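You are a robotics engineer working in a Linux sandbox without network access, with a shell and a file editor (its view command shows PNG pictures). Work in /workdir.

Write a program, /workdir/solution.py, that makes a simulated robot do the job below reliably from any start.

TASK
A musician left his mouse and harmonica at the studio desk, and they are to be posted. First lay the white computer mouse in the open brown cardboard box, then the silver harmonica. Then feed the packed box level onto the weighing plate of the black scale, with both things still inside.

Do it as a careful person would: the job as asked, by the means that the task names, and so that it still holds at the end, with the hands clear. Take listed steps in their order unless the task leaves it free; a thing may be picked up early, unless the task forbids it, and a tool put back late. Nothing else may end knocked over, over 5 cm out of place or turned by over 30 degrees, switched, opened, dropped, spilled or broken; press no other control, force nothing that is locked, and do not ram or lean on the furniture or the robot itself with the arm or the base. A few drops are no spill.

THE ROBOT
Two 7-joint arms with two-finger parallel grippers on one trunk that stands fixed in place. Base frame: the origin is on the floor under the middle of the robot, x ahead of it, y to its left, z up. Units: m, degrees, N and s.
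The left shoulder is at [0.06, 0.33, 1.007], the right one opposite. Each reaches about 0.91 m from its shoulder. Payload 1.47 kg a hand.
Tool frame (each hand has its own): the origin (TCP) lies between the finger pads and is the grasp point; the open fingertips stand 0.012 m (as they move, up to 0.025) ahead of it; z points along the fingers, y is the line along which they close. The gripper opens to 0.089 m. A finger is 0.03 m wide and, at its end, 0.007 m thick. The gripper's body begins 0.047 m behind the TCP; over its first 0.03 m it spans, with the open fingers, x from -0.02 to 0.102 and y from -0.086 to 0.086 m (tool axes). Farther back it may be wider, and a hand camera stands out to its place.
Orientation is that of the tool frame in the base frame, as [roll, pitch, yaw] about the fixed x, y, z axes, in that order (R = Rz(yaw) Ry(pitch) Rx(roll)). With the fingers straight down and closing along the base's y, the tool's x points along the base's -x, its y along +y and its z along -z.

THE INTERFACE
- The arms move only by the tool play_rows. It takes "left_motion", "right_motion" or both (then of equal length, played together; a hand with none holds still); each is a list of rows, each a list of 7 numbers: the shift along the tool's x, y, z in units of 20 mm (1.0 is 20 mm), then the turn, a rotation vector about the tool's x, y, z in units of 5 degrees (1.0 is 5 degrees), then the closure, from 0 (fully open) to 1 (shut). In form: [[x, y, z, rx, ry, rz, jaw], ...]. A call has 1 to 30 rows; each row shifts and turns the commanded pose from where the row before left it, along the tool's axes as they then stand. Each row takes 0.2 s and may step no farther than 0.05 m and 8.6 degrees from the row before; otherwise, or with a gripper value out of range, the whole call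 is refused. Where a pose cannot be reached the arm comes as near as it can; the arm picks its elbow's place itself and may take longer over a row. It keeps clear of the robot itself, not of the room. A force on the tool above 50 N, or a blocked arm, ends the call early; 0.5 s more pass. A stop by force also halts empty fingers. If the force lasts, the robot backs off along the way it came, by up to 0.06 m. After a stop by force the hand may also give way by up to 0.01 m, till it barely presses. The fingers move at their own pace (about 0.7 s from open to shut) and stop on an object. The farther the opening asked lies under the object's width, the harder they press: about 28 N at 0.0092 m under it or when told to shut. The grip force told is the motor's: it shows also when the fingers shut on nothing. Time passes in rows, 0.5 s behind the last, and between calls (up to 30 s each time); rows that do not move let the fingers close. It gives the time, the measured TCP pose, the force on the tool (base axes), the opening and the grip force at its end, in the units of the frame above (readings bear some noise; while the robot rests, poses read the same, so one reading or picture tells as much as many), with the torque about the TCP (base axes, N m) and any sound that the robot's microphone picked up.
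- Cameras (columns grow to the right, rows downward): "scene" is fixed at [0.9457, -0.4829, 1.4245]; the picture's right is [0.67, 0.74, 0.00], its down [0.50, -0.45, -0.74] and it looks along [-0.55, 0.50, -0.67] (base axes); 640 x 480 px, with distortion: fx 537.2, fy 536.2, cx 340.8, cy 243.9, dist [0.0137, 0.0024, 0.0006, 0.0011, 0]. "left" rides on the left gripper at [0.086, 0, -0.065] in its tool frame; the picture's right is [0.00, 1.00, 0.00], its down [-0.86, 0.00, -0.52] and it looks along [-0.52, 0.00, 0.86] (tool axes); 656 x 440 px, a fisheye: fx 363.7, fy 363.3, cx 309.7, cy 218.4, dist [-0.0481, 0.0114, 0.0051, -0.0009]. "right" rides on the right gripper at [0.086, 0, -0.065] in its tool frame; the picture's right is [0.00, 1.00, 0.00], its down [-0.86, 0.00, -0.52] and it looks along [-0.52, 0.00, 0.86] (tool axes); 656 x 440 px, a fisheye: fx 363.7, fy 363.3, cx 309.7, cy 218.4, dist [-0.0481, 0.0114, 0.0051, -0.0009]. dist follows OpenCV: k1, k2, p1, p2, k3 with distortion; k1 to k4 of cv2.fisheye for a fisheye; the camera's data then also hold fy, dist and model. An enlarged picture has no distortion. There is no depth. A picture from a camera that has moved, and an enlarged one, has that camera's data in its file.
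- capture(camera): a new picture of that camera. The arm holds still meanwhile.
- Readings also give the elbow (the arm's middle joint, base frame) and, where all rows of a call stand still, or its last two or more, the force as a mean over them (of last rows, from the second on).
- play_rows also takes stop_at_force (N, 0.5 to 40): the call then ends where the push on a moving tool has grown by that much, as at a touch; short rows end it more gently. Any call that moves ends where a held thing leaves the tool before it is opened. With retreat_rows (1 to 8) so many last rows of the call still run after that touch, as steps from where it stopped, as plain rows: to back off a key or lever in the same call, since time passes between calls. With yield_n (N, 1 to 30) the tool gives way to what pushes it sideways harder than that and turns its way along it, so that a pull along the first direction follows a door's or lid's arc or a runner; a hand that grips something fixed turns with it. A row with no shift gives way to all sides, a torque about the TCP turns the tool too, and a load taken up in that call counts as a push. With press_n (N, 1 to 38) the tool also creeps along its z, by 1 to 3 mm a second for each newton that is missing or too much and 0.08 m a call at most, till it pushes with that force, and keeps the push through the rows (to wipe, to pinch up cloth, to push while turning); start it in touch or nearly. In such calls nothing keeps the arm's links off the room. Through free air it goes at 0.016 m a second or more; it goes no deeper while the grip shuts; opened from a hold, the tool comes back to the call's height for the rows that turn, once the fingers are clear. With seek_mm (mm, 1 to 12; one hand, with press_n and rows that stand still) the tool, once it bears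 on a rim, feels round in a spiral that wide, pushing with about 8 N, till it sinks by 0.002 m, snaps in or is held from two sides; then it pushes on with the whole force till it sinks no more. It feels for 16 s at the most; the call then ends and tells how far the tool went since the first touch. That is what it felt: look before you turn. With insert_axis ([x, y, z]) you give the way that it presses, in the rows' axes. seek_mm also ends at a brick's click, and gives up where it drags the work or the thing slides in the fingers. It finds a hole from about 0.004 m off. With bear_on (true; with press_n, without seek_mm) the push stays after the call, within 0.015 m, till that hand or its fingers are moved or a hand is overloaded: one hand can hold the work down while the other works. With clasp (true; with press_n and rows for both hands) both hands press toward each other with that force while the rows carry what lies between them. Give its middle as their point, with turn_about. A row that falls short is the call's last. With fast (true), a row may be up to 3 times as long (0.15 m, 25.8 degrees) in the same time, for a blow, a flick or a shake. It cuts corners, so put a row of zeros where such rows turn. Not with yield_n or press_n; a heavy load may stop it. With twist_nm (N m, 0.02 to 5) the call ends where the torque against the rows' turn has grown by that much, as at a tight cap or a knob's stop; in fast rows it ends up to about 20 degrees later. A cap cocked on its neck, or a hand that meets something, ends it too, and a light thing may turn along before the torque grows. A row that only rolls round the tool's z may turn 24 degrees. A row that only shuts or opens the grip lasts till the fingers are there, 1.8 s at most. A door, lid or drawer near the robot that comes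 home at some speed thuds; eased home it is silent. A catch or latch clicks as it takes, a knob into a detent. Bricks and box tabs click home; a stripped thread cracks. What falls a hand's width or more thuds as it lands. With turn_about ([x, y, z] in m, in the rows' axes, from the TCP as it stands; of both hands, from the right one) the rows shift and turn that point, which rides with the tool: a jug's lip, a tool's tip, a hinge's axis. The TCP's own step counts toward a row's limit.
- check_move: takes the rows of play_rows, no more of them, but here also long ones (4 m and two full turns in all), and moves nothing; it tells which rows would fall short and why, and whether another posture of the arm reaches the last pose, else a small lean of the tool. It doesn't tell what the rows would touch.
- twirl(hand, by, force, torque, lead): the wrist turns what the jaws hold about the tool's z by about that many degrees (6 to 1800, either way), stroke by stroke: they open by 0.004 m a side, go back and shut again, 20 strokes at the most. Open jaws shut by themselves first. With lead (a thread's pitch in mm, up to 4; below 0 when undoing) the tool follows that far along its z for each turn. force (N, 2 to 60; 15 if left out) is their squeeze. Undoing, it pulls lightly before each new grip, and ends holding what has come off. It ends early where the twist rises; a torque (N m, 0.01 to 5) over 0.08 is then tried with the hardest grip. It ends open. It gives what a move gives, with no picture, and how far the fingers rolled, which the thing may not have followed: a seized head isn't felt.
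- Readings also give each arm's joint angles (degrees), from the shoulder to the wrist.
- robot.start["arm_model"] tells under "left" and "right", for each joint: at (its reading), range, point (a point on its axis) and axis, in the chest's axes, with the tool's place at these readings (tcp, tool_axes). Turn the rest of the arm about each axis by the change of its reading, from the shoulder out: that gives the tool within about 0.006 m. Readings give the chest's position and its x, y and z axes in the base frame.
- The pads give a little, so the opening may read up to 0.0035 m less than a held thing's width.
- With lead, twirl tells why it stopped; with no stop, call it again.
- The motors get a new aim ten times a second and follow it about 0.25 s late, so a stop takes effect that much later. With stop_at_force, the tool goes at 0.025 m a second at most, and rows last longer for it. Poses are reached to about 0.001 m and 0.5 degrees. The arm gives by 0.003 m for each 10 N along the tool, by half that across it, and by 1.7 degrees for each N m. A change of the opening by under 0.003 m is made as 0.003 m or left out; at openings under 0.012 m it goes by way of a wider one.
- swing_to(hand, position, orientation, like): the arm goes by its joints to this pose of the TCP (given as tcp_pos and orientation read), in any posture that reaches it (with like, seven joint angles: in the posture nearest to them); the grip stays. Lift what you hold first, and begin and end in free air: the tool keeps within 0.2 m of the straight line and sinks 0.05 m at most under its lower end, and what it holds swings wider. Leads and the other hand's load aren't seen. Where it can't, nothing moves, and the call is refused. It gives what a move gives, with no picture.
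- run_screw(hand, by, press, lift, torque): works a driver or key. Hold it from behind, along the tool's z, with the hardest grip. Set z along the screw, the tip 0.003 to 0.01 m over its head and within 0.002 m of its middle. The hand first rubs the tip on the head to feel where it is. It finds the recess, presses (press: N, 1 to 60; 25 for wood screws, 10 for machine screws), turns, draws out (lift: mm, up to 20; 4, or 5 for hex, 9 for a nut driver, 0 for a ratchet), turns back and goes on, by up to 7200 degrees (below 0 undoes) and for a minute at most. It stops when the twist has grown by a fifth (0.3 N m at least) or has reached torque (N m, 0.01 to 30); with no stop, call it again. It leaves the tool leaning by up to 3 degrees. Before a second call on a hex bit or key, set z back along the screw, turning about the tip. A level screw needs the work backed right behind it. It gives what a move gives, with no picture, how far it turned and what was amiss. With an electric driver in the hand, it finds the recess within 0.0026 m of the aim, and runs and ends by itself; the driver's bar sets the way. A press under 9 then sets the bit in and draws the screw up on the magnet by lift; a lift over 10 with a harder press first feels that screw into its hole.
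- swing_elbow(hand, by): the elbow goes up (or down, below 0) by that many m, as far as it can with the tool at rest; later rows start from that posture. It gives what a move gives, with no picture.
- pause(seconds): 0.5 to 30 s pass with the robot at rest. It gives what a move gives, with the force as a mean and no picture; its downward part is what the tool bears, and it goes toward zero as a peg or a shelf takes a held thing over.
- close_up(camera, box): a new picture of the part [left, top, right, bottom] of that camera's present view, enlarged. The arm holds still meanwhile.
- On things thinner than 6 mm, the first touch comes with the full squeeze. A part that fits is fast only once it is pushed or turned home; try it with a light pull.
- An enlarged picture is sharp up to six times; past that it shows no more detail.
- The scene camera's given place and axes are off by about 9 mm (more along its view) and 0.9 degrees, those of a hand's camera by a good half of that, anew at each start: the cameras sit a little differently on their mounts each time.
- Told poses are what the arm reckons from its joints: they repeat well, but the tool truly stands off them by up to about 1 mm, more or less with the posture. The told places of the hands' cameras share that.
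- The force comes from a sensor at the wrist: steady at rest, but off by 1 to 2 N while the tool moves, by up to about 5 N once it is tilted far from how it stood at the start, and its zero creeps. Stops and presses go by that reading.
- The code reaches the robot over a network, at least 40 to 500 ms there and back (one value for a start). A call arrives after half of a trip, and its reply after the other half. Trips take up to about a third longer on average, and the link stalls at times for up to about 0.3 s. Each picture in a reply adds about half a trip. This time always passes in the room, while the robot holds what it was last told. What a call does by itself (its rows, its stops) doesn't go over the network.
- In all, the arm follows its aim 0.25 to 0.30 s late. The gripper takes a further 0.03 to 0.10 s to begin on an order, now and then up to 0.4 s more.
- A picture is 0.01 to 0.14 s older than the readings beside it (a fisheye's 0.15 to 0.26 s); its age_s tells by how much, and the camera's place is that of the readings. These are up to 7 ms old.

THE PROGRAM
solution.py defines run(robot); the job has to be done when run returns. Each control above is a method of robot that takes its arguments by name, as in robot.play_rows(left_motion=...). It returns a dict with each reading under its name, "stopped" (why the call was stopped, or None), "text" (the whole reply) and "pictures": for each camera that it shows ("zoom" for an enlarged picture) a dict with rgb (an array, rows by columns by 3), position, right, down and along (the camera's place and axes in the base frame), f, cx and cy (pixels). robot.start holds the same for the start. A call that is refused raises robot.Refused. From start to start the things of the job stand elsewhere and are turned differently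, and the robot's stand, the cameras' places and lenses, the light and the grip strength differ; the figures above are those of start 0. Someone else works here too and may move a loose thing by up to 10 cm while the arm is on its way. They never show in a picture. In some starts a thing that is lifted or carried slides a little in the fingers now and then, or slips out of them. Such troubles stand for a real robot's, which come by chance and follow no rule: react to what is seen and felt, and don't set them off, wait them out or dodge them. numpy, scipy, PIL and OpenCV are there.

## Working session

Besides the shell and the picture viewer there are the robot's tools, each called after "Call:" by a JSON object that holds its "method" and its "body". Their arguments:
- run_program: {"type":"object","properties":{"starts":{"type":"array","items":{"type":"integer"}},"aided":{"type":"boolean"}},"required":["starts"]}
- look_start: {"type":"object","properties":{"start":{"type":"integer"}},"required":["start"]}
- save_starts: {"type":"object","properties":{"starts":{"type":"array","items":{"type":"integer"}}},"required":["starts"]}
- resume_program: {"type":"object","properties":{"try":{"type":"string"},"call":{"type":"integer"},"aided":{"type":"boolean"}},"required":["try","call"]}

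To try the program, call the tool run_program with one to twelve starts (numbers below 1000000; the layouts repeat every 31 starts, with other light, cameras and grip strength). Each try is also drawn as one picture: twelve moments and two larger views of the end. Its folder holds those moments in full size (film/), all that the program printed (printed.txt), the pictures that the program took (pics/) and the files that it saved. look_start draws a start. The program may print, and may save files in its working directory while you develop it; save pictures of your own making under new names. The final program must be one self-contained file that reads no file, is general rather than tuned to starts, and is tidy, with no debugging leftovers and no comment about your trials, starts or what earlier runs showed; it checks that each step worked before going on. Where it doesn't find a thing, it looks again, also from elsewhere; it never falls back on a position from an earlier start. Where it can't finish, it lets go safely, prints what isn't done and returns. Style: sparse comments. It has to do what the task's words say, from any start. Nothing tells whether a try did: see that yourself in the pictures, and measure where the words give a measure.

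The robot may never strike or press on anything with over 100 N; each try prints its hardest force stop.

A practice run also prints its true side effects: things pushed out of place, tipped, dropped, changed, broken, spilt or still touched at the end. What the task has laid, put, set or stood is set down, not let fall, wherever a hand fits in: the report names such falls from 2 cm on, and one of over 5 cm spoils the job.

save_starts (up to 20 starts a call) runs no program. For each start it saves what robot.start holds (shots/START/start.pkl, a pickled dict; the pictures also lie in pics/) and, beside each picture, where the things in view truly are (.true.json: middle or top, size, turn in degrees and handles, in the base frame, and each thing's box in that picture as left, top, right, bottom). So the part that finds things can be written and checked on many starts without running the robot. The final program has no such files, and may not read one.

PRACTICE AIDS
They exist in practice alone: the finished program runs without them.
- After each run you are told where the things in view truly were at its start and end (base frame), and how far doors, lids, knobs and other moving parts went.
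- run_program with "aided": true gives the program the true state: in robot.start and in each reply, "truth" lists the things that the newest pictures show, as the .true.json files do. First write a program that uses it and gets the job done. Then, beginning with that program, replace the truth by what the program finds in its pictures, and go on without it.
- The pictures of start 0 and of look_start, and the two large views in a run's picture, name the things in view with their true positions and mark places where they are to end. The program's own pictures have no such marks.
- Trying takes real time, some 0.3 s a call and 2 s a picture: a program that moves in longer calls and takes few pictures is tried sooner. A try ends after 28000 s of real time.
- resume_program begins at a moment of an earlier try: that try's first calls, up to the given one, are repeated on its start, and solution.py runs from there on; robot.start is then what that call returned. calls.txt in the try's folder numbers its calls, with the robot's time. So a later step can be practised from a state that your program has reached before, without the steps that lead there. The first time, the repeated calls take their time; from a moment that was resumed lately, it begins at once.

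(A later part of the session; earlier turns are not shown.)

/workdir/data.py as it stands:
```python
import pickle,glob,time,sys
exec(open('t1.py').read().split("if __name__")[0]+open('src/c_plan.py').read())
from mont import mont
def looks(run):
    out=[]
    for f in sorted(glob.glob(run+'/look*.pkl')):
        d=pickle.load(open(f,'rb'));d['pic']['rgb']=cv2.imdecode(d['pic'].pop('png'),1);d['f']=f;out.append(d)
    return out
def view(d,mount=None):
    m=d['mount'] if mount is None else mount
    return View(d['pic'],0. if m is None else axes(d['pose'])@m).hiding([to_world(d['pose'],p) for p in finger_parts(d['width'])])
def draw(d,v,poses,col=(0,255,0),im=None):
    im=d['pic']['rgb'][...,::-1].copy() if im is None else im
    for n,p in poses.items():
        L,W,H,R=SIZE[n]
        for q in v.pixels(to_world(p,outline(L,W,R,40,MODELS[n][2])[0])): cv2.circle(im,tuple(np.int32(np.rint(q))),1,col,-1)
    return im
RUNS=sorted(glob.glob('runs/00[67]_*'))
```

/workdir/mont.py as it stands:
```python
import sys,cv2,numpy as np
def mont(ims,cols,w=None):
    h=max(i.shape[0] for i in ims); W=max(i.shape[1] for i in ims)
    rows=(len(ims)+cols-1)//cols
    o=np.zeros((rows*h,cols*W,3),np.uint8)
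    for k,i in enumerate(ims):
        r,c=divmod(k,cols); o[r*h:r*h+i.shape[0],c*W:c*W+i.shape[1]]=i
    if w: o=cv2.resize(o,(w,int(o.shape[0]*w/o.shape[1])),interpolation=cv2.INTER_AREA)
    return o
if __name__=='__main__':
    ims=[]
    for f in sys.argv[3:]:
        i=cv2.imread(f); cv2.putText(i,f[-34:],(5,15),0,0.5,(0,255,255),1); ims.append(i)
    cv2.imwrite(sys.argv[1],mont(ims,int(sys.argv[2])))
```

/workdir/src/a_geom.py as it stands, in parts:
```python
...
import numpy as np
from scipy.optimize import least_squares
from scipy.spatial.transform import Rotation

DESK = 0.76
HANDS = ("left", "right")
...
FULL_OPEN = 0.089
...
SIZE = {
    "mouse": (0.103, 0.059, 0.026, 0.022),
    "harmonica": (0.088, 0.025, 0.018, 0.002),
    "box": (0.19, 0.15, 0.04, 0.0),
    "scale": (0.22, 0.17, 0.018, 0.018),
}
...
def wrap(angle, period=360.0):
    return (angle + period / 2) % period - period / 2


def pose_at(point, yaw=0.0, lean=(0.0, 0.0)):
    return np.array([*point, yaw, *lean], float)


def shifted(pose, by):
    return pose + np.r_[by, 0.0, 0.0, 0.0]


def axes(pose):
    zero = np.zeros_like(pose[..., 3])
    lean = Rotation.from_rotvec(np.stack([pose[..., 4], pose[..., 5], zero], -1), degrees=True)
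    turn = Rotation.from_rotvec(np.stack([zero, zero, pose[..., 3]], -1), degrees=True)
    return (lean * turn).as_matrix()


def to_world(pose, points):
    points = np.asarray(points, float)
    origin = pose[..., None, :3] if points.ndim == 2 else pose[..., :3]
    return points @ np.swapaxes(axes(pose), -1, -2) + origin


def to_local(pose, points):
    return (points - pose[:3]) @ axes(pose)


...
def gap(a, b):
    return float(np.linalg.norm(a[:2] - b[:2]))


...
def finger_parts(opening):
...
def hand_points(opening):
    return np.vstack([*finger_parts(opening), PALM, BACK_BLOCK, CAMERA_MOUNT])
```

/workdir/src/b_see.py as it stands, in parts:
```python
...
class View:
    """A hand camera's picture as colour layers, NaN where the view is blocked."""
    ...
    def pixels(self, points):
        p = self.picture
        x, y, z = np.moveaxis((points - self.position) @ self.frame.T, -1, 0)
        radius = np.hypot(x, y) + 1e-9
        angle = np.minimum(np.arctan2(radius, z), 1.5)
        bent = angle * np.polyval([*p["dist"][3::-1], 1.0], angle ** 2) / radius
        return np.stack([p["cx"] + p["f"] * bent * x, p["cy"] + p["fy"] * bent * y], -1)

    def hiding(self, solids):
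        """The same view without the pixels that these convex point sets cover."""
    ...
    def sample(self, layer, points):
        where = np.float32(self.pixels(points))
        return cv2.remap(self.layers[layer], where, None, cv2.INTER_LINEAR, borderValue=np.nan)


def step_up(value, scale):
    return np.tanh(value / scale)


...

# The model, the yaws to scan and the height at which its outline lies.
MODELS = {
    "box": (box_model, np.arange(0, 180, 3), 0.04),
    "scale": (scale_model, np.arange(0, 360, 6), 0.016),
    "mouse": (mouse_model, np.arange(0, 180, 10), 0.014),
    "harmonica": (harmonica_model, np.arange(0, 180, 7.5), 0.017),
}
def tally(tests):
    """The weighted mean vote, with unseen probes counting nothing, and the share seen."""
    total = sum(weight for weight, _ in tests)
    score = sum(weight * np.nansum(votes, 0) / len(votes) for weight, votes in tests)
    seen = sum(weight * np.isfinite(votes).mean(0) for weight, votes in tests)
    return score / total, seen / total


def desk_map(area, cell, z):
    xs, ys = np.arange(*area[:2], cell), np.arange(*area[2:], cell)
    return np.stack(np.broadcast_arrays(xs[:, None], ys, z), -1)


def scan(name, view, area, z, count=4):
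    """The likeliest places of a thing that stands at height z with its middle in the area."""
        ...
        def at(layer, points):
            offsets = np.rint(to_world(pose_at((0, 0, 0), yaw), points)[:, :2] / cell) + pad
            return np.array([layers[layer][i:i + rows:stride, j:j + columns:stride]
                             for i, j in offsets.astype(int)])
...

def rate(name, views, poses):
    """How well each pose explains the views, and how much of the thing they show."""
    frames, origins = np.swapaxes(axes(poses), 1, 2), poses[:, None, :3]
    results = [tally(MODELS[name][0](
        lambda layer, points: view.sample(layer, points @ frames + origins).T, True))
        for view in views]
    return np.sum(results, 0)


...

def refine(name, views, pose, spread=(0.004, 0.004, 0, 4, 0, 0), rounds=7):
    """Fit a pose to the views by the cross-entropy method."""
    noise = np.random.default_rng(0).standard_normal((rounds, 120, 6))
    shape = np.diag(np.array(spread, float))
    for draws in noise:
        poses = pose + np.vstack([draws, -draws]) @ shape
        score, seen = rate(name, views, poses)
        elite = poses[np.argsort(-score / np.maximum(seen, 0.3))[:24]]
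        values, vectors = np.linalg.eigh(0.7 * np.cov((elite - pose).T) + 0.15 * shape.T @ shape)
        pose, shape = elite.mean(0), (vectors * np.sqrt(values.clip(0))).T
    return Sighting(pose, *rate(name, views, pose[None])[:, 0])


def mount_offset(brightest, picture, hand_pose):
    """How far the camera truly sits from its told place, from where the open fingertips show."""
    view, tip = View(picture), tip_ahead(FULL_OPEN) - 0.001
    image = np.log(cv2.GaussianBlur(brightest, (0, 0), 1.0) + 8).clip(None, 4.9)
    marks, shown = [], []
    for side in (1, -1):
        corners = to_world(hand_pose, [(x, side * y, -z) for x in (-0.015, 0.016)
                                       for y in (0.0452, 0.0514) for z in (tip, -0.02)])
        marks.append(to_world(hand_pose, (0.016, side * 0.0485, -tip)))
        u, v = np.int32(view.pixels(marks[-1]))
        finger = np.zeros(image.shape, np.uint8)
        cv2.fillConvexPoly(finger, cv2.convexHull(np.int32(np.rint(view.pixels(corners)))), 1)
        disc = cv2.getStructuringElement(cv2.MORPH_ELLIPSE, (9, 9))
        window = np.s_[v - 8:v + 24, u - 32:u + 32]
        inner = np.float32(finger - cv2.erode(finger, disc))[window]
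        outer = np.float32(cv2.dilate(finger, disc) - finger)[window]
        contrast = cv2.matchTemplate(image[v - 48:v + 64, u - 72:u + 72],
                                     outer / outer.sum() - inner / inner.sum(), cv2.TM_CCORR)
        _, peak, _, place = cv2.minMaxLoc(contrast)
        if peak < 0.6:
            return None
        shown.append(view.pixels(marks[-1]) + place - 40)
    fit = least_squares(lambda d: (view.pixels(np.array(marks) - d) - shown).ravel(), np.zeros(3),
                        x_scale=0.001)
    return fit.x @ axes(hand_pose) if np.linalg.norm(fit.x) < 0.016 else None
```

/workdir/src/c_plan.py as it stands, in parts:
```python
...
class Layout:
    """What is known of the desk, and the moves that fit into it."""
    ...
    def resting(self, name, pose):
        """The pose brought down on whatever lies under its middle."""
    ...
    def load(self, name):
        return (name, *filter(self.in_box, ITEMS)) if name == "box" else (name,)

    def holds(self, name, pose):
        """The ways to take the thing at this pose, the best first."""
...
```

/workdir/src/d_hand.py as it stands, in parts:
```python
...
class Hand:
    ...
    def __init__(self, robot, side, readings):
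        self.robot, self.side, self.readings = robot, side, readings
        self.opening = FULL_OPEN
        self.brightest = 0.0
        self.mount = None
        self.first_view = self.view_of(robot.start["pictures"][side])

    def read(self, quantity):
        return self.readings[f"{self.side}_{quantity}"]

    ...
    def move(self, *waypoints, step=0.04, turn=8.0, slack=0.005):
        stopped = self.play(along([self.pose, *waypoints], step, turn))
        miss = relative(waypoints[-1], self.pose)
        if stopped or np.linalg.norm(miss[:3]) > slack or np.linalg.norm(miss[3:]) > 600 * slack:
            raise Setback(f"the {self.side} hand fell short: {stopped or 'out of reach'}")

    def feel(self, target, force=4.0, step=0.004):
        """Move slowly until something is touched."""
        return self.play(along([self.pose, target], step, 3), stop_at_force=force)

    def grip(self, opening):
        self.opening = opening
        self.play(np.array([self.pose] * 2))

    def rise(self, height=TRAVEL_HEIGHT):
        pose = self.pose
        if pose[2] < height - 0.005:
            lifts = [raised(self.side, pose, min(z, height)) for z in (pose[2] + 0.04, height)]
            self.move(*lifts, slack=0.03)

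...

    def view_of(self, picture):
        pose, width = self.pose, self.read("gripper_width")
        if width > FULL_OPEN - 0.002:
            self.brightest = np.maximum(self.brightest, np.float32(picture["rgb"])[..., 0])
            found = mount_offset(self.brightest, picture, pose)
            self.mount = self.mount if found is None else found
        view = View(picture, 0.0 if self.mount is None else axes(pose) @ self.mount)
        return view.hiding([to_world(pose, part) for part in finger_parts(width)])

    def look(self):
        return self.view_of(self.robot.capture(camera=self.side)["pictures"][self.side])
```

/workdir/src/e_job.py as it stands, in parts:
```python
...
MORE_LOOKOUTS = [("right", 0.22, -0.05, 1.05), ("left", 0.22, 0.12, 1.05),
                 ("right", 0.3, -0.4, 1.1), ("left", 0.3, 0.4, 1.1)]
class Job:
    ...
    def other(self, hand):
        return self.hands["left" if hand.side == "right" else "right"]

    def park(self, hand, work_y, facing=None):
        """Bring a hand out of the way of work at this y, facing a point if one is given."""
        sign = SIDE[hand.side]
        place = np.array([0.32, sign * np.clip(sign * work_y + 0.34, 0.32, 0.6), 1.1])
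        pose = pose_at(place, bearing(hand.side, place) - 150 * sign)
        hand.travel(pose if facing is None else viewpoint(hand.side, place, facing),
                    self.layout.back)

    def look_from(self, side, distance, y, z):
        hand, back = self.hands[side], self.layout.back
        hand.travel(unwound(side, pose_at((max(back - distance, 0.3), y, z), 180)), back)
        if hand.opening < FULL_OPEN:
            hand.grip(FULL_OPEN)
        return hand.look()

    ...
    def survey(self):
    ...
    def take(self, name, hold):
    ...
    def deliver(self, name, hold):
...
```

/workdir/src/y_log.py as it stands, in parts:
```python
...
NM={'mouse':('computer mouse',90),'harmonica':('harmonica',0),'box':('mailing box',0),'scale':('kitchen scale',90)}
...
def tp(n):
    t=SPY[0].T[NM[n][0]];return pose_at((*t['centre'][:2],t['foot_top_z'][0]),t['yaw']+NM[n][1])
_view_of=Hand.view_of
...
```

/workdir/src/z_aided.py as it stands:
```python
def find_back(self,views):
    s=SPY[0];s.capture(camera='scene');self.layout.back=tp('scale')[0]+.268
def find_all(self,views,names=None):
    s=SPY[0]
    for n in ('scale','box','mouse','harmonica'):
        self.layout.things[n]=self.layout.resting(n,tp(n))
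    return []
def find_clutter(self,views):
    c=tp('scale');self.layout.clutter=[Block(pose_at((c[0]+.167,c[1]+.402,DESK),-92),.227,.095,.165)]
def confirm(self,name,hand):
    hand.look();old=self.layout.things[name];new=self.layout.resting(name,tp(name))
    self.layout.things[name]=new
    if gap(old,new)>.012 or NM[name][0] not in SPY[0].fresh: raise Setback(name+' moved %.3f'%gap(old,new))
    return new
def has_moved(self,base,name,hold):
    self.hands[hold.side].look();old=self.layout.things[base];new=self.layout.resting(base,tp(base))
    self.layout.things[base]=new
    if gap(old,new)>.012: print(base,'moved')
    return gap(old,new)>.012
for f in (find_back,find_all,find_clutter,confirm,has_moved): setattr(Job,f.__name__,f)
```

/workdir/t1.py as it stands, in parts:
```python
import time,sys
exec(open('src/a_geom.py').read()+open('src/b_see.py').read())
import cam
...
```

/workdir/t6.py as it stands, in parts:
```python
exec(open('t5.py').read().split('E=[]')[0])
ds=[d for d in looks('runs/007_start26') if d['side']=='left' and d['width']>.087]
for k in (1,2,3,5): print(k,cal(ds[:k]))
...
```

View /workdir/v/a.png

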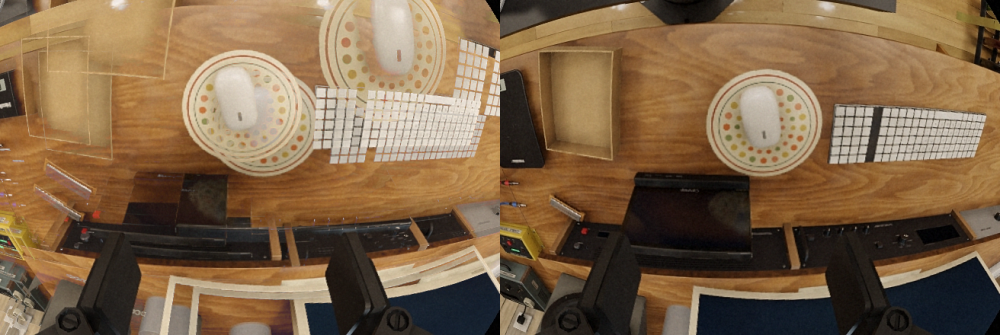

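```bash
cd /workdir && python3 - <<'EOF'
s=open('src/b_see.py').read()
a=s.index("def mount_offset(")
s=s[:a]+'''def mount_offset(picture, hand_pose):
    """How far the camera truly sits from its told place, from where the open fingertips show."""
    tips = refine("fingertips", View(picture), hand_pose, (0.006, 0.006, 0.006, 0, 0, 0), 9)
    return -to_local(hand_pose, tips.pose[:3]) if tips.quality > 0.55 else None


def find_back(views):
    """The x of the equipment along the desk's back: the longest line from wood to black."""
    grid = desk_map((0.4, 1.1, -0.7, 0.8), 0.002, DESK)
    edges = []
    for view in views:
        light, warm = view.sample("light", grid), view.sample("warm", grid)
        wood, black = (light > -0.7) & (warm > 0.5), light < -0.9
        edges.append(np.nan_to_num(light[:-4] - light[4:]).clip(0, 1.5) * wood[:-4] * black[4:])
    run = np.cumsum(cv2.blur(np.max(edges, 0), (1, 7)), axis=1) * 0.002
    # The best 0.26 m of each line is left out, as one loose thing may account for it.
    length = run[:, -1] - (run[:, 130:] - run[:, :-130]).max(1)
    return grid[2 + length.argmax(), 0, 0], length.max()


def find_clutter(views, back, known):
    """Footprints (x0, x1, y0, y1) of the large black things that stand before the desk's back."""
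    cell = 0.004
    grid = desk_map((back - 0.34, back - 0.05, -0.7, 0.7), cell, DESK + 0.03)
    light = np.array([view.sample("light", grid) for view in views])
    black = ~(light > -0.9).any(0) & np.isfinite(light).any(0)
    for name, pose in known.items():
        local = np.abs(to_local(pose, grid)[..., :2])
        black &= (local > np.divide(SIZE[name][:2], 2) + 0.012).any(-1)
    black = cv2.morphologyEx(np.uint8(black), cv2.MORPH_OPEN, np.ones((5, 5), np.uint8))
    return [(grid[top, 0, 0], back, grid[0, left, 1], grid[0, left + wide - 1, 1])
            for left, top, wide, _, area in cv2.connectedComponentsWithStats(black)[2][1:]
            if area * cell ** 2 > 0.003]
'''
s=s.replace('''# The model, the yaws''','''def fingertips_model(at, fine):
    inner, outer = np.array([(0.014, 0.0445, -0.0115), (0.014, 0.0525, -0.0115)])
    tests = []
    for a, b, out in ((inner, outer, (0, 0, -1)), (inner, inner - (0.026, 0, 0), (0, -0.7, -0.7)),
                      (outer, outer + (0, 0, 0.018), (0, 1, 0))):
        edge = np.linspace(a, b, 8)[1:-1]
        for d in (0.0007, 0.002, 0.004):
            off, on = (np.vstack([side, side * (1, -1, 1)])
                       for side in (edge + d * np.array(out), edge - d * np.array(out)))
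            tests.append((1.0, step_up(at("light", off) - at("light", on), 0.9)))
    return tests


# The model, the yaws''')
s=s.replace('''0.017),
}''','''0.017),
    "fingertips": (fingertips_model, (), 0.0),
}''')
s=s.replace('''def rate(name, views, poses):
    """How well each pose explains the views, and how much of the thing they show."""
    frames, origins = np.swapaxes(axes(poses), 1, 2), poses[:, None, :3]
    results = [tally(MODELS[name][0](
        lambda layer, points: view.sample(layer, points @ frames + origins).T, True))
        for view in views]
    return np.sum(results, 0)
''','''def rate(name, view, poses):
    """How well each pose explains the view, and how much of the thing it shows."""
    frames, origins = np.swapaxes(axes(poses), 1, 2), poses[:, None, :3]
    return np.array(tally(MODELS[name][0](
        lambda layer, points: view.sample(layer, points @ frames + origins).T, True)))
''')
s=s.replace("def refine(name, views,","def refine(name, view,").replace("rate(name, views,","rate(name, view,").replace("pose to the views by","pose to the view by")
open('src/b_see.py','w').write(s)
s=open('src/a_geom.py').read().replace("from scipy.optimize import least_squares\n","");open('src/a_geom.py','w').write(s)
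s=open('data.py').read()
s=s.replace("    return out\n",'''    import os
    if os.path.exists(run+'/mounts.pkl'): M=pickle.load(open(run+'/mounts.pkl','rb'))
    else:
        M={}
        for h in HANDS:
            ds=[d for d in out if d['side']==h and d['width']>.087][:4];p=dict(ds[0]['pic']);p['rgb']=np.max([x['pic']['rgb'] for x in ds],0)
            M[h]=mount_offset(p,ds[0]['pose'])
        pickle.dump(M,open(run+'/mounts.pkl','wb'))
    for d in out: d['mount']=M[d['side']]
    return out
''',1)
open('data.py','w').write(s)
EOF
cat > t7.py <<'EOF'
exec(open('data.py').read())
for r in RUNS:
    D=looks(r);T=D[-1]['truth'];sc=tp(T,'scale');dx=sc[0]-.55;dy=sc[1]+.25
    f=lambda b:(round(float(b[0]-dx),3),round(float(b[1]),2))
    b0=find_back([view(d) for d in D[:4]]);b1=find_back([view(d) for d in D[2:4]])
    S=[d for d in D if d['tags'][0]=='look_from'];o=[]
    for k in (0,len(S)-2):
        vs=[view(d) for d in S[k:k+2]];b=find_back(vs);T=S[k+1]['truth']
        o+=[f(b),[(np.array(c)-[dx,dx,dy,dy])[[0,2,3]].round(3).tolist() for c in find_clutter(vs,b[0],{n:tp(T,n) for n in('box','scale')})]]
    print(r[-7:],f(b0),f(b1),*o)
EOF
python3 t7.py
```

```text
_start1 (0.814, 0.23) (0.816, 0.16) (0.816, 0.23) [[0.664, 0.038, 0.246]] (0.816, 0.23) [[0.664, 0.038, 0.246]]
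_start2 (0.818, 0.17) (0.816, 0.13) (0.82, 0.2) [[0.66, 0.04, 0.236]] (0.818, 0.21) [[0.658, 0.04, 0.188]]
_start0 (0.826, 0.15) (0.832, 0.06) (0.822, 0.15) [[0.666, 0.036, 0.248]] (0.824, 0.14) [[0.664, 0.036, 0.244]]
start12 (0.816, 0.17) (0.804, 0.1) (0.816, 0.22) [[0.66, 0.046, 0.258]] (0.816, 0.24) [[0.66, 0.05, 0.258]]
start14 (0.814, 0.17) (0.814, 0.14) (0.814, 0.2) [[0.658, 0.048, 0.24]] (0.814, 0.18) [[0.658, 0.048, 0.244]]
start17 (0.82, 0.12) (0.82, 0.09) (0.82, 0.16) [[0.66, 0.04, 0.24]] (0.82, 0.19) [[0.66, 0.04, 0.236]]
start18 (0.81, 0.22) (0.818, 0.08) (0.814, 0.21) [[0.662, 0.038, 0.25]] (0.814, 0.22) [[0.662, 0.038, 0.246]]
start20 (0.82, 0.14) (0.818, 0.1) (0.82, 0.16) [[0.66, 0.04, 0.232]] (0.82, 0.16) [[0.688, 0.036, 0.14]]
start23 (0.822, 0.06) (0.822, 0.04) (0.824, 0.1) [[0.664, 0.04, 0.136], [0.684, -0.8, -0.708]] (0.824, 0.11) [[0.672, 0.04, 0.136], [0.684, -0.8, -0.708]]
start26 (0.822, 0.3) (0.822, 0.24) (0.826, 0.24) [[0.666, 0.038, 0.254]] (0.826, 0.27) [[0.666, 0.038, 0.166], [0.67, 0.17, 0.254]]
start28 (0.814, 0.12) (0.8, 0.08) (0.814, 0.21) [[0.666, 0.05, 0.262]] (0.814, 0.24) [[0.666, 0.05, 0.262]]
start29 (0.818, 0.23) (0.814, 0.15) (0.818, 0.25) [[0.666, 0.036, 0.148], [0.666, 0.156, 0.244]] (0.818, 0.25) [[0.662, 0.036, 0.256]]
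```

```bash
cd /workdir && cat > t8.py <<'EOF'
exec(open('data.py').read())
ims=[]
for r in ('runs/007_start23','runs/007_start20','runs/006_start2'):
    D=looks(r);S=[d for d in D if d['tags'][0]=='look_from'][-2:]
    for d in S:
        v=view(d);g=desk_map((.45,.9,-.7,.7),.002,DESK+.03)
        im=cv2.remap(d['pic']['rgb'][...,::-1].copy(),np.float32(v.pixels(g)),None,1);l=v.sample('light',g);im[np.isnan(l)]//=3;im[...,0][np.isnan(l)]=120
        ims.append(im)
cv2.imwrite('v/a.png',mont(ims,2))
EOF
python3 t8.py
```

```text
(no output)
```

View /workdir/v/a.png

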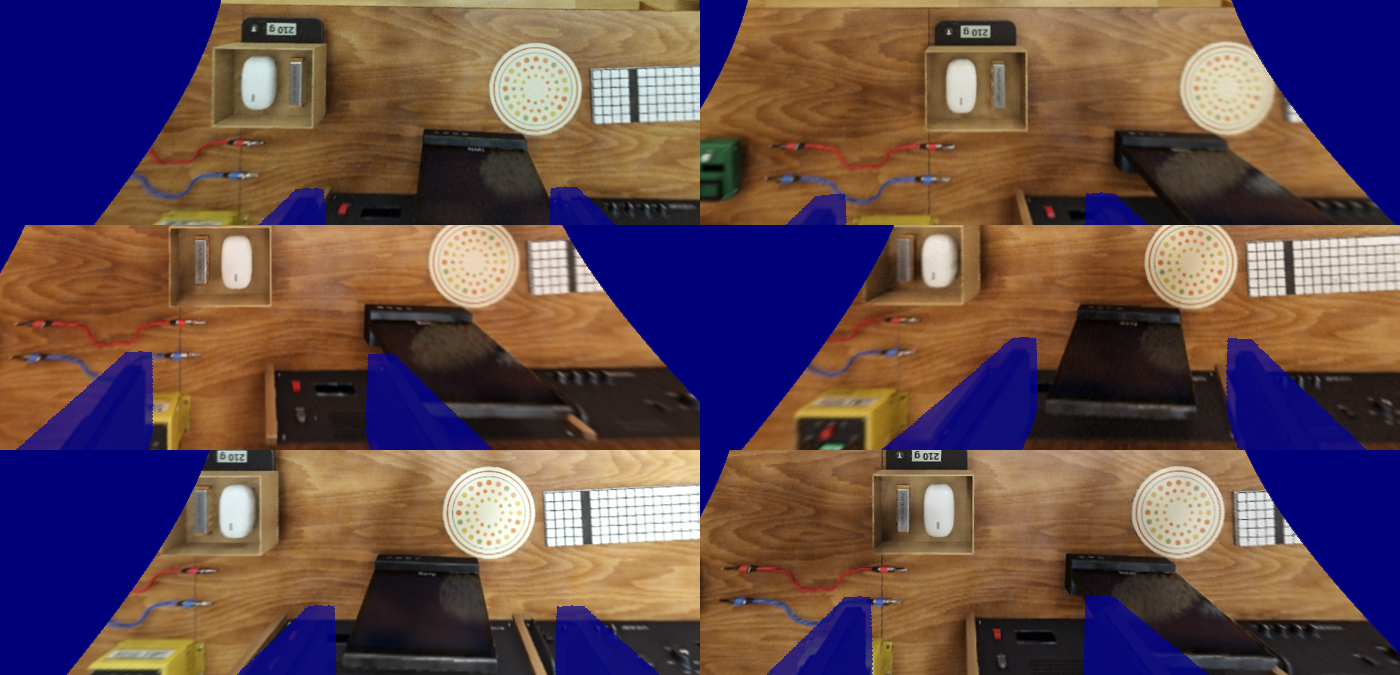

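```bash
cd /workdir && python3 - <<'EOF'
s=open('src/b_see.py').read()
s=s.replace('''-0.7, 0.7), cell, DESK + 0.03)
    light = np.array([view.sample("light", grid) for view in views])
    black = ~(light > -0.9).any(0) & np.isfinite(light).any(0)
''','''-0.7, 0.7), cell, DESK + 0.015)
    light, warm = (np.array([view.sample(k, grid) for view in views]) for k in ("light", "warm"))
    pale = (light > -0.2) | ((light > -0.9) & (warm > 0.5))
    black = ~pale.any(0) & np.isfinite(light).any(0)
''').replace("np.ones((5, 5), np.uint8))\n    return [(grid","np.ones((7, 7), np.uint8))\n    return [(grid")
open('src/b_see.py','w').write(s)
EOF
python3 t7.py | cut -d')' -f3- 
cat > t9.py <<'EOF'
exec(open('data.py').read())
R={};TM={}
for r in RUNS[int(sys.argv[1])::2]:
    D=looks(r);S=[d for d in D if d['tags'][0]=='look_from']
    for k in (0,1,len(S)-2,len(S)-1):
        d=S[k];v=view(d);T=S[k|1]['truth'];back=tp(T,'scale')[0]+.268;L=Layout();L.things={n:tp(T,n) for n in NM}
        for n in NM:
            t=L.things[n];t0=time.time();C=scan(n,v,(back-.45,back-.005,-.55,.55),t[2]);TM.setdefault(n,[]).append(time.time()-t0)
            Q=[refine(n,v,c) for c in C];tr=refine(n,v,t)
            good=[q for q in Q if gap(q.pose,t)<.015 and abs(wrap(q.pose[3]-t[3],360 if n=='scale' else 180))<12];bad=max([q for q in Q if all(q is not g for g in good)],key=lambda q:q.quality)
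            R.setdefault((n,k>1),[]).append((r[-7:],d['side'][0],tr.seen,tr.quality,max([q.quality for q in good],default=0),bad.quality,bad.seen,(bad.pose[:2]-L.things['scale'][:2]+(.55,-.25)).round(2),np.degrees(np.arctan2(gap(v.position,t),v.position[2]-t[2])),(tr.pose-t)[[0,1,3]]*[1e3,1e3,1]))
pickle.dump(R,open('v/R%s.pkl'%sys.argv[1],'wb'));print({k:round(np.mean(v),2) for k,v in TM.items()})
EOF
(python3 t9.py 0 & python3 t9.py 1; wait); cat > t10.py <<'EOF'
import pickle,numpy as np
A,B=[pickle.load(open(f'v/R{i}.pkl','rb')) for i in (0,1)]
for k in A:
    r=A[k]+B[k];print(k)
    for h in 'lr':
        x=[e for e in r if e[1]==h];f=lambda i:' '.join('%2.0f'%(100*e[i]) for e in x)
        print('  ',h,'seen',f(2),'| q',f(3),'| found',sum(e[4]>e[3]-.06 for e in x),'| false',f(5),'err',np.abs([e[9] for e in x if e[2]>.6] or [[0,0,0]]).max(0).round())
    print('   worst false',[(e[7].tolist(),round(float(e[6]),1)) for e in sorted(r,key=lambda e:-e[5])[:3]])
EOF
python3 t10.py
```

```text
 (0.816, 0.23) [[0.668, 0.042, 0.254]] (0.816, 0.23) [[0.668, 0.042, 0.254]]
 (0.82, 0.2) [[0.668, 0.04, 0.268]] (0.818, 0.21) [[0.67, 0.04, 0.264]]
 (0.822, 0.15) [[0.674, 0.04, 0.268]] (0.824, 0.14) [[0.676, 0.04, 0.268]]
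 (0.816, 0.22) [[0.672, 0.042, 0.262]] (0.816, 0.24) [[0.672, 0.042, 0.258]]
 (0.814, 0.2) [[0.67, 0.04, 0.264]] (0.814, 0.18) [[0.67, 0.04, 0.264]]
 (0.82, 0.16) [[0.672, 0.04, 0.272]] (0.82, 0.19) [[0.672, 0.04, 0.272]]
 (0.814, 0.21) [[0.67, 0.042, 0.262]] (0.814, 0.22) [[0.67, 0.038, 0.262]]
 (0.82, 0.16) [[0.668, 0.04, 0.264]] (0.82, 0.16) [[0.672, 0.04, 0.248]]
 (0.824, 0.1) [[0.672, 0.044, 0.28], [0.692, -0.8, -0.728]] (0.824, 0.11) [[0.672, 0.04, 0.28], [0.692, -0.8, -0.724]]
 (0.826, 0.24) [[0.674, 0.046, 0.254]] (0.826, 0.27) [[0.678, 0.046, 0.254]]
 (0.814, 0.21) [[0.674, 0.042, 0.262]] (0.814, 0.24) [[0.674, 0.042, 0.262]]
 (0.818, 0.25) [[0.67, 0.044, 0.256]] (0.818, 0.25) [[0.67, 0.044, 0.256]]
{'mouse': np.float64(0.14), 'harmonica': np.float64(0.12), 'box': np.float64(1.76), 'scale': np.float64(0.17)}
{'mouse': np.float64(0.14), 'harmonica': np.float64(0.12), 'box': np.float64(1.79), 'scale': np.float64(0.17)}
('mouse', False)
   l seen 100 100 100 100 100 100 100 100 100 100 100 100 | q 94 93 92 94 89 93 87 90 92 92 93 94 | found 12 | false 70 71 71 71 69 72 69 69 69 71 71 69 err [7. 4. 2.]
   r seen 100 100 100 100 100 100 100 100 100 100 100 100 | q 88 81 84 84 75 87 76 83 80 82 82 90 | found 12 | false 68 67 68 67 65 76 67 67 67 71 70 69 err [ 7. 13.  3.]
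   worst false [([0.58, 0.5], 0.8), ([0.54, 0.27], 1.0), ([0.53, 0.27], 1.0)]
('harmonica', False)
   l seen 100 100 100 100 78 42 100 100 72 27 100 99 | q 88 93 95 92 92 88 94 94 71 59 71 95 | found 8 | false 73 80 93 74 89 81 84 80 81 78 70 72 err [11.  8.  2.]
   r seen 100 100 100 100 100 100 100 100 100 100 100 100 | q 93 92 67 96 87 96 95 89 92 94 87 96 | found 12 | false 77 85 75 81 87 80 83 78 90 82 84 78 err [9. 3. 4.]
   worst false [([0.46, -0.26], 0.8), ([0.8, -0.53], 0.8), ([0.78, -0.53], 1.0)]
('box', False)
   l seen 100 100 100 100 100 100 100 100 100 100 100 100 | q 78 80 62 56 84 72 80 74 73 74 86 84 | found 12 | false 48 48 48 40 53 46 43 44 47 46 49 46 err [7. 4. 2.]
   r seen 99 100 100 100 100 100 100 100 100 100 100 100 | q 80 67 78 80 65 82 84 84 82 70 87 92 | found 12 | false 48 50 51 54 42 54 44 47 41 43 52 49 err [6. 4. 1.]
   worst false [([0.47, 0.01], 0.9), ([0.54, -0.04], 1.0), ([0.54, -0.03], 1.0)]
('scale', False)
   l seen 55 91 82 65 100 65 88 70 86 92 55 35 | q 77 85 83 79 88 77 86 81 82 82 77 64 | found 12 | false 62 43 59 65 34 59 47 64 49 41 62 62 err [ 8. 12.  1.]
   r seen 100 100 100 100 100 100 100 100 100 100 100 100 | q 92 91 92 91 88 91 93 89 91 91 89 84 | found 12 | false 52 42 46 48 49 51 49 50 51 48 48 45 err [5. 3. 1.]
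   worst false [([0.54, -0.26], 0.5), ([0.57, -0.26], 0.5), ([0.58, -0.27], 0.4)]
('mouse', True)
   l seen 86 100 81 57 100 100 100 100 100 100 83 52 | q 90 95 94 98 94 88 92 90 92 94 91 98 | found 7 | false 71 69 94 74 69 89 70 68 71 74 93 73 err [10. 12. 12.]
   r seen 100 100 100 100 100 100 100 100 100 100 100 100 | q 100 100 99 100 100 100 100 100 100 100 100 99 | found 12 | false 72 71 73 72 62 80 66 75 71 74 68 73 err [3. 4. 2.]
   worst false [([0.57, -0.28], 0.8), ([0.56, -0.23], 0.9), ([0.58, -0.23], 1.0)]
('harmonica', True)
   l seen  1 100 100 100 100 31 100 42 98 100 11  0 | q  0 86 87 87 90 63 84 82 82 79  7  0 | found 9 | false 71 69 96 69 89 78 78 80 77 74 69 70 err [8. 9. 1.]
   r seen 100 100 100 100 100 100 100 100 100 100 100 100 | q 89 90 93 92 91 92 93 92 90 88 45 88 | found 11 | false 69 85 66 77 82 72 79 71 85 82 73 69 err [10.  3.  3.]
   worst false [([0.46, -0.24], 0.8), ([0.76, -0.49], 0.9), ([0.78, -0.52], 0.8)]
('box', True)
   l seen 47 69 61 52 99 52 68 54 65 72 48 35 | q 90 73 80 70 82 67 75 80 71 78 84 62 | found 11 | false 78 51 61 73 50 60 54 58 61 57 72 30 err [7. 7. 1.]
   r seen 100 100 100 100 100 100 100 100 100 100 100 100 | q 93 90 91 79 84 89 89 82 90 90 82 83 | found 12 | false 51 58 53 50 48 51 50 46 49 52 45 47 err [5. 3. 1.]
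   worst false [([0.54, -0.23], 0.5), ([0.54, -0.22], 0.6), ([0.55, -0.24], 0.5)]
('scale', True)
   l seen 66 88 77 62 100 57 86 65 79 87 59 35 | q 18 23 30 24 22 13 25 20 29 30 20 -17 | found 3 | false 43 62 61 56 54 41 62 46 62 59 43 60 err [ 8. 18. 10.]
   r seen 100 100 100 100 100 100 100 100 100 100 100 100 | q 35 32 32 37 25 34 32 34 38 30 34 41 | found 10 | false 61 59 64 59 65 61 65 61 62 59 64 57 err [5. 7. 4.]
   worst false [([0.38, -0.25], 0.6), ([0.38, -0.25], 0.6), ([0.38, -0.25], 0.6)]
```

```bash
cd /workdir && cat > t11.py <<'EOF'
exec(open('data.py').read())
n=sys.argv[1]
def crop(d,v,p,txt,col):
    g=to_world(p,(desk_map((-.04,.04,-.075,.075),.001,MODELS[n][2])[...,[1,0,2]]).reshape(-1,3)).reshape(80,-1,3)
    im=cv2.remap(d['pic']['rgb'][...,::-1].copy(),np.float32(v.pixels(g)),None,1);cv2.putText(im,txt,(2,11),0,.4,col,1);return im
G=[];B=[]
for r in RUNS:
    D=looks(r);S=[d for d in D if d['tags'][0]=='look_from']
    for k in range(len(S)):
        d=S[k];v=view(d);T=S[k|1]['truth'];back=tp(T,'scale')[0]+.268;t=tp(T,n)
        if k in(0,1,len(S)-1):
          for q in [refine(n,v,c) for c in scan(n,v,(back-.45,back-.005,-.55,.55),DESK)]:
            if gap(q.pose,t)>.03: B.append((q.quality,crop(d,v,q.pose,'%.2f %.1f'%(q.quality,q.seen),(0,0,255))))
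        q=refine(n,v,t)
        if q.seen>.6: G.append((q.quality,crop(d,v,q.pose,'%.2f %s%s'%(q.quality,r[-2:],d['side'][0]),(0,255,0))))
G.sort(key=first);B.sort(key=lambda e:-e[0])
print('true',np.percentile([g[0] for g in G],[0,5,10,25,50]).round(2),'false',np.percentile([g[0] for g in B],[100,98,95,90,50]).round(2))
cv2.imwrite('v/a.png',mont([g[1] for g in G[:20]+G[-10:]+B[:30]],10))
EOF
python3 t11.py harmonica
```

```text
true [0.27 0.69 0.8  0.88 0.92] false [0.93 0.89 0.87 0.84 0.75]
```

View /workdir/v/a.png

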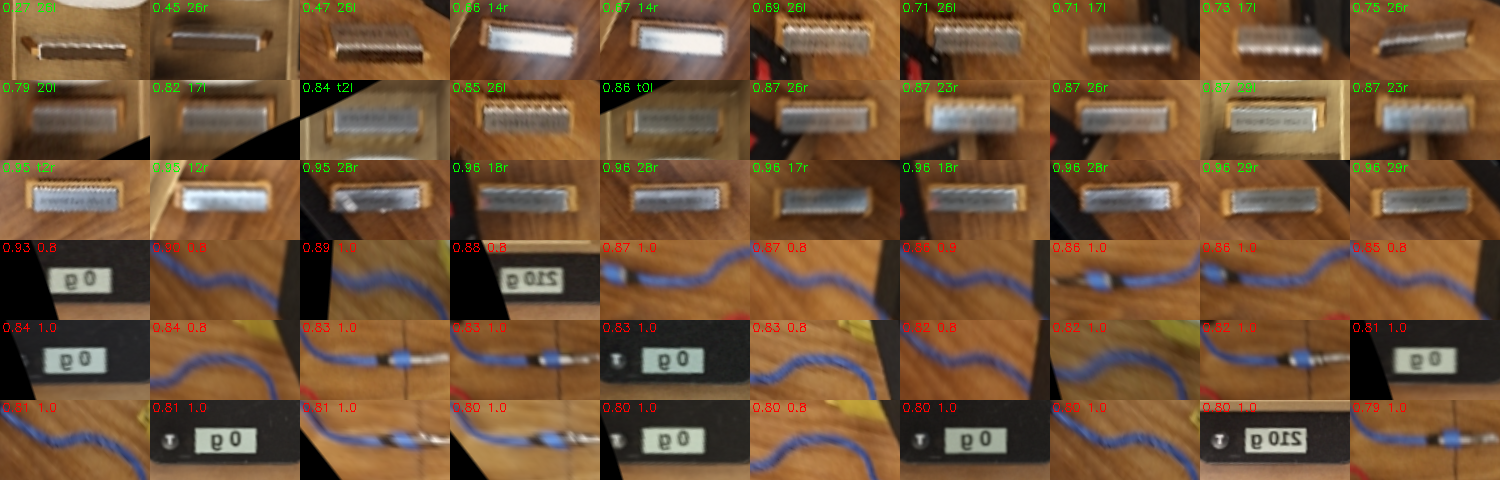

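```bash
cd /workdir && cat > t12.py <<'EOF'
exec(open('data.py').read())
ims=[]
for d in looks('runs/007_start26'):
    t=d['truth']['harmonica']
    if t['foot_top_z'][1]-t['foot_top_z'][0]>.022 and 'harmonica' in d['fresh']:
        v=view(d);c=v.pixels(np.array(t['centre']));r=int(365*.06/np.linalg.norm(v.position-t['centre']))
        if 0<c[0]<656 and 0<c[1]<440:
            im=cv2.resize(cv2.getRectSubPix(d['pic']['rgb'][...,::-1].copy(),(2*r,2*r),tuple(c)),(240,240),interpolation=cv2.INTER_CUBIC);cv2.putText(im,d['f'][-7:-4]+d['tags'][0],(2,14),0,.5,(0,255,255),1);ims.append(im);T=t
print(T)
cv2.imwrite('v/a.png',mont(ims[:12],6))
EOF
python3 t12.py; grep -n "left the tool" -B3 runs/007_start26/moves.txt | cut -c1-150
```

```text
{'name': 'harmonica', 'centre': [0.37, -0.344, 0.793], 'size': [0.088, 0.025, 0.018], 'yaw': -179.0, 'tilt': 90, 'foot_top_z': [0.781, 0.806]}
38-109.6 r take n1 -> [0.532, -0.23, 0.841, -123.921, 9.848, -6.86] miss [0.2, -0.9, -0.3, 0.1, -0.1, -0.1] w0.0419 F[-0.2, -0.1, 0.3] J[-25.0, 10.0, 
39-112.8 r take n13 -> [0.532, -0.227, 0.792, -123.921, 9.848, -6.86] miss [0.3, 1.4, 0.0, 0.1, -0.1, -0.1] w0.0419 F[-0.1, -0.1, 0.4] J[-24.0, 18.0, 
40-114.0 r take n1 -> [0.532, -0.227, 0.792, -124.421, 9.87, -7.002] miss [0.1, 0.1, 0.2, -0.5, 0.0, -0.1] w0.0248 F[-0.3, 0.2, 0.8] J[-23.0, 18.0, 33
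41:115.8 r carry n15 -> [0.486, -0.192, 0.844, -117.21, 10.538, -5.529] miss [120.3, -96.1, -0.5, -17.2, -1.3, -3.4] w0.0079 F[-0.5, -0.2, 0.2] J[-26.
```

View /workdir/v/a.png

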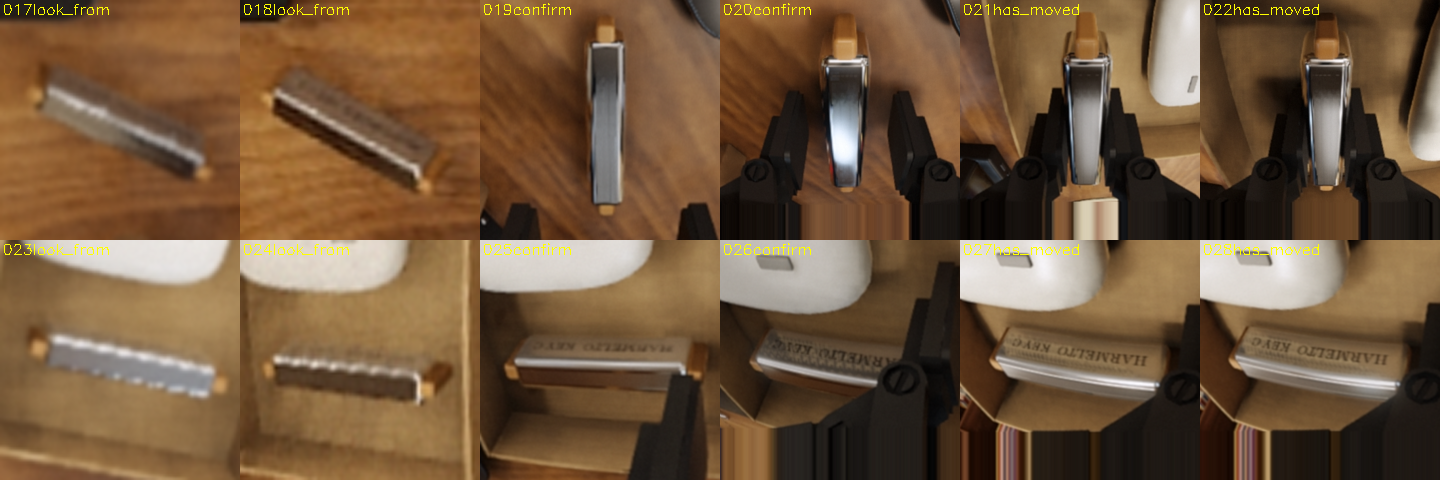

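```bash
cd /workdir && python3 - <<'EOF'
s=open('src/d_hand.py').read()
a=s.index("    def view_of(");b=s.index("    def look(")
s=s[:a]+'''    def view_of(self, picture):
        pose, width = self.pose, self.read("gripper_width")
        if width > FULL_OPEN - 0.002:
            self.brightest = np.maximum(self.brightest, picture["rgb"])
            offset = mount_offset({**picture, "rgb": self.brightest}, pose)
            self.mount = self.mount if offset is None else offset
        view = View(picture, axes(pose) @ self.mount)
        return view.hiding([to_world(pose, part) for part in finger_parts(width)])

'''+s[b:]
s=s.replace("self.brightest = 0.0","self.brightest = 0").replace("self.mount = None","self.mount = np.zeros(3)")
open('src/d_hand.py','w').write(s)
EOF
cat > src/x_edge.py <<'EOF'
def _run(robot):
    j=Job(robot);L=j.layout;j.survey();h=j.hands['right'];sc=tp('scale')
    def tl(): h.look();t=robot.T['harmonica'];return t.get('tilt',0),t['centre'],t['yaw']
    def grab():
        L.things['harmonica']=L.resting('harmonica',tp('harmonica'))
        hold=[x for x in L.holds('harmonica',L.things['harmonica']) if x.side=='right'][0];j.park(j.hands['left'],0);return j.take('harmonica',hold)
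    for k,(roll,yaw) in enumerate([(62,90),(-62,90),(62,75),(-62,110),(62,100),(-62,60)]):
      try:
        hold=grab()
        spot=pose_at((sc[0]+.17,sc[1]+.17,.88),yaw)
        p=h.pose;h.move(shifted(p,(0,0,.1)),spot,slack=.03)
        if h.read('gripper_width')>.021:
            if roll<0: spot=pose_at(spot[:3],yaw-180);h.move(spot)
            lean=(0,-62)
            spot=pose_at(spot[:3],spot[3],(62*np.cos(np.radians(yaw))*-1,-62*np.sin(np.radians(yaw))));h.move(spot,slack=.03)
        low=to_world(spot,hand_points(.036))[:,2].min();h.feel(shifted(spot,(0,0,DESK+.004-low)));h.grip(.036);h.rise()
        j.survey();print(k,'dropped',tl())
        for lk in MORE_LOOKOUTS[:2]: j.park(j.other(j.hands[lk[0]]),lk[2]);j.look_from(*lk)
        hold=grab()
        if h.read('gripper_width')<.021:
            if k in(2,3):
                j.deliver('harmonica',hold);h.rise();j.survey()
                for lk in MORE_LOOKOUTS[:2]: j.park(j.other(j.hands[lk[0]]),lk[2]);j.look_from(*lk)
                hold=grab()
            h.grip(.05);p=shifted(h.pose,(0,0,.013));h.move(p)
            h.move(shifted(p,axes(p)[:,1]*.034*(1 if k%2 else -1)),step=.012 if k<2 else .02);h.rise();print(k,'nudged',tl())
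        else: h.grip(.042);h.rise()
      except Setback as e: print(k,e);h.grip(.05);h.rise();j.survey()
EOF
cat src/a_geom.py src/b_see.py src/c_plan.py src/d_hand.py src/e_job.py src/y_log.py src/z_aided.py src/x_edge.py > solution.py && python3 -c "import solution"
```

```text
(no output)
```

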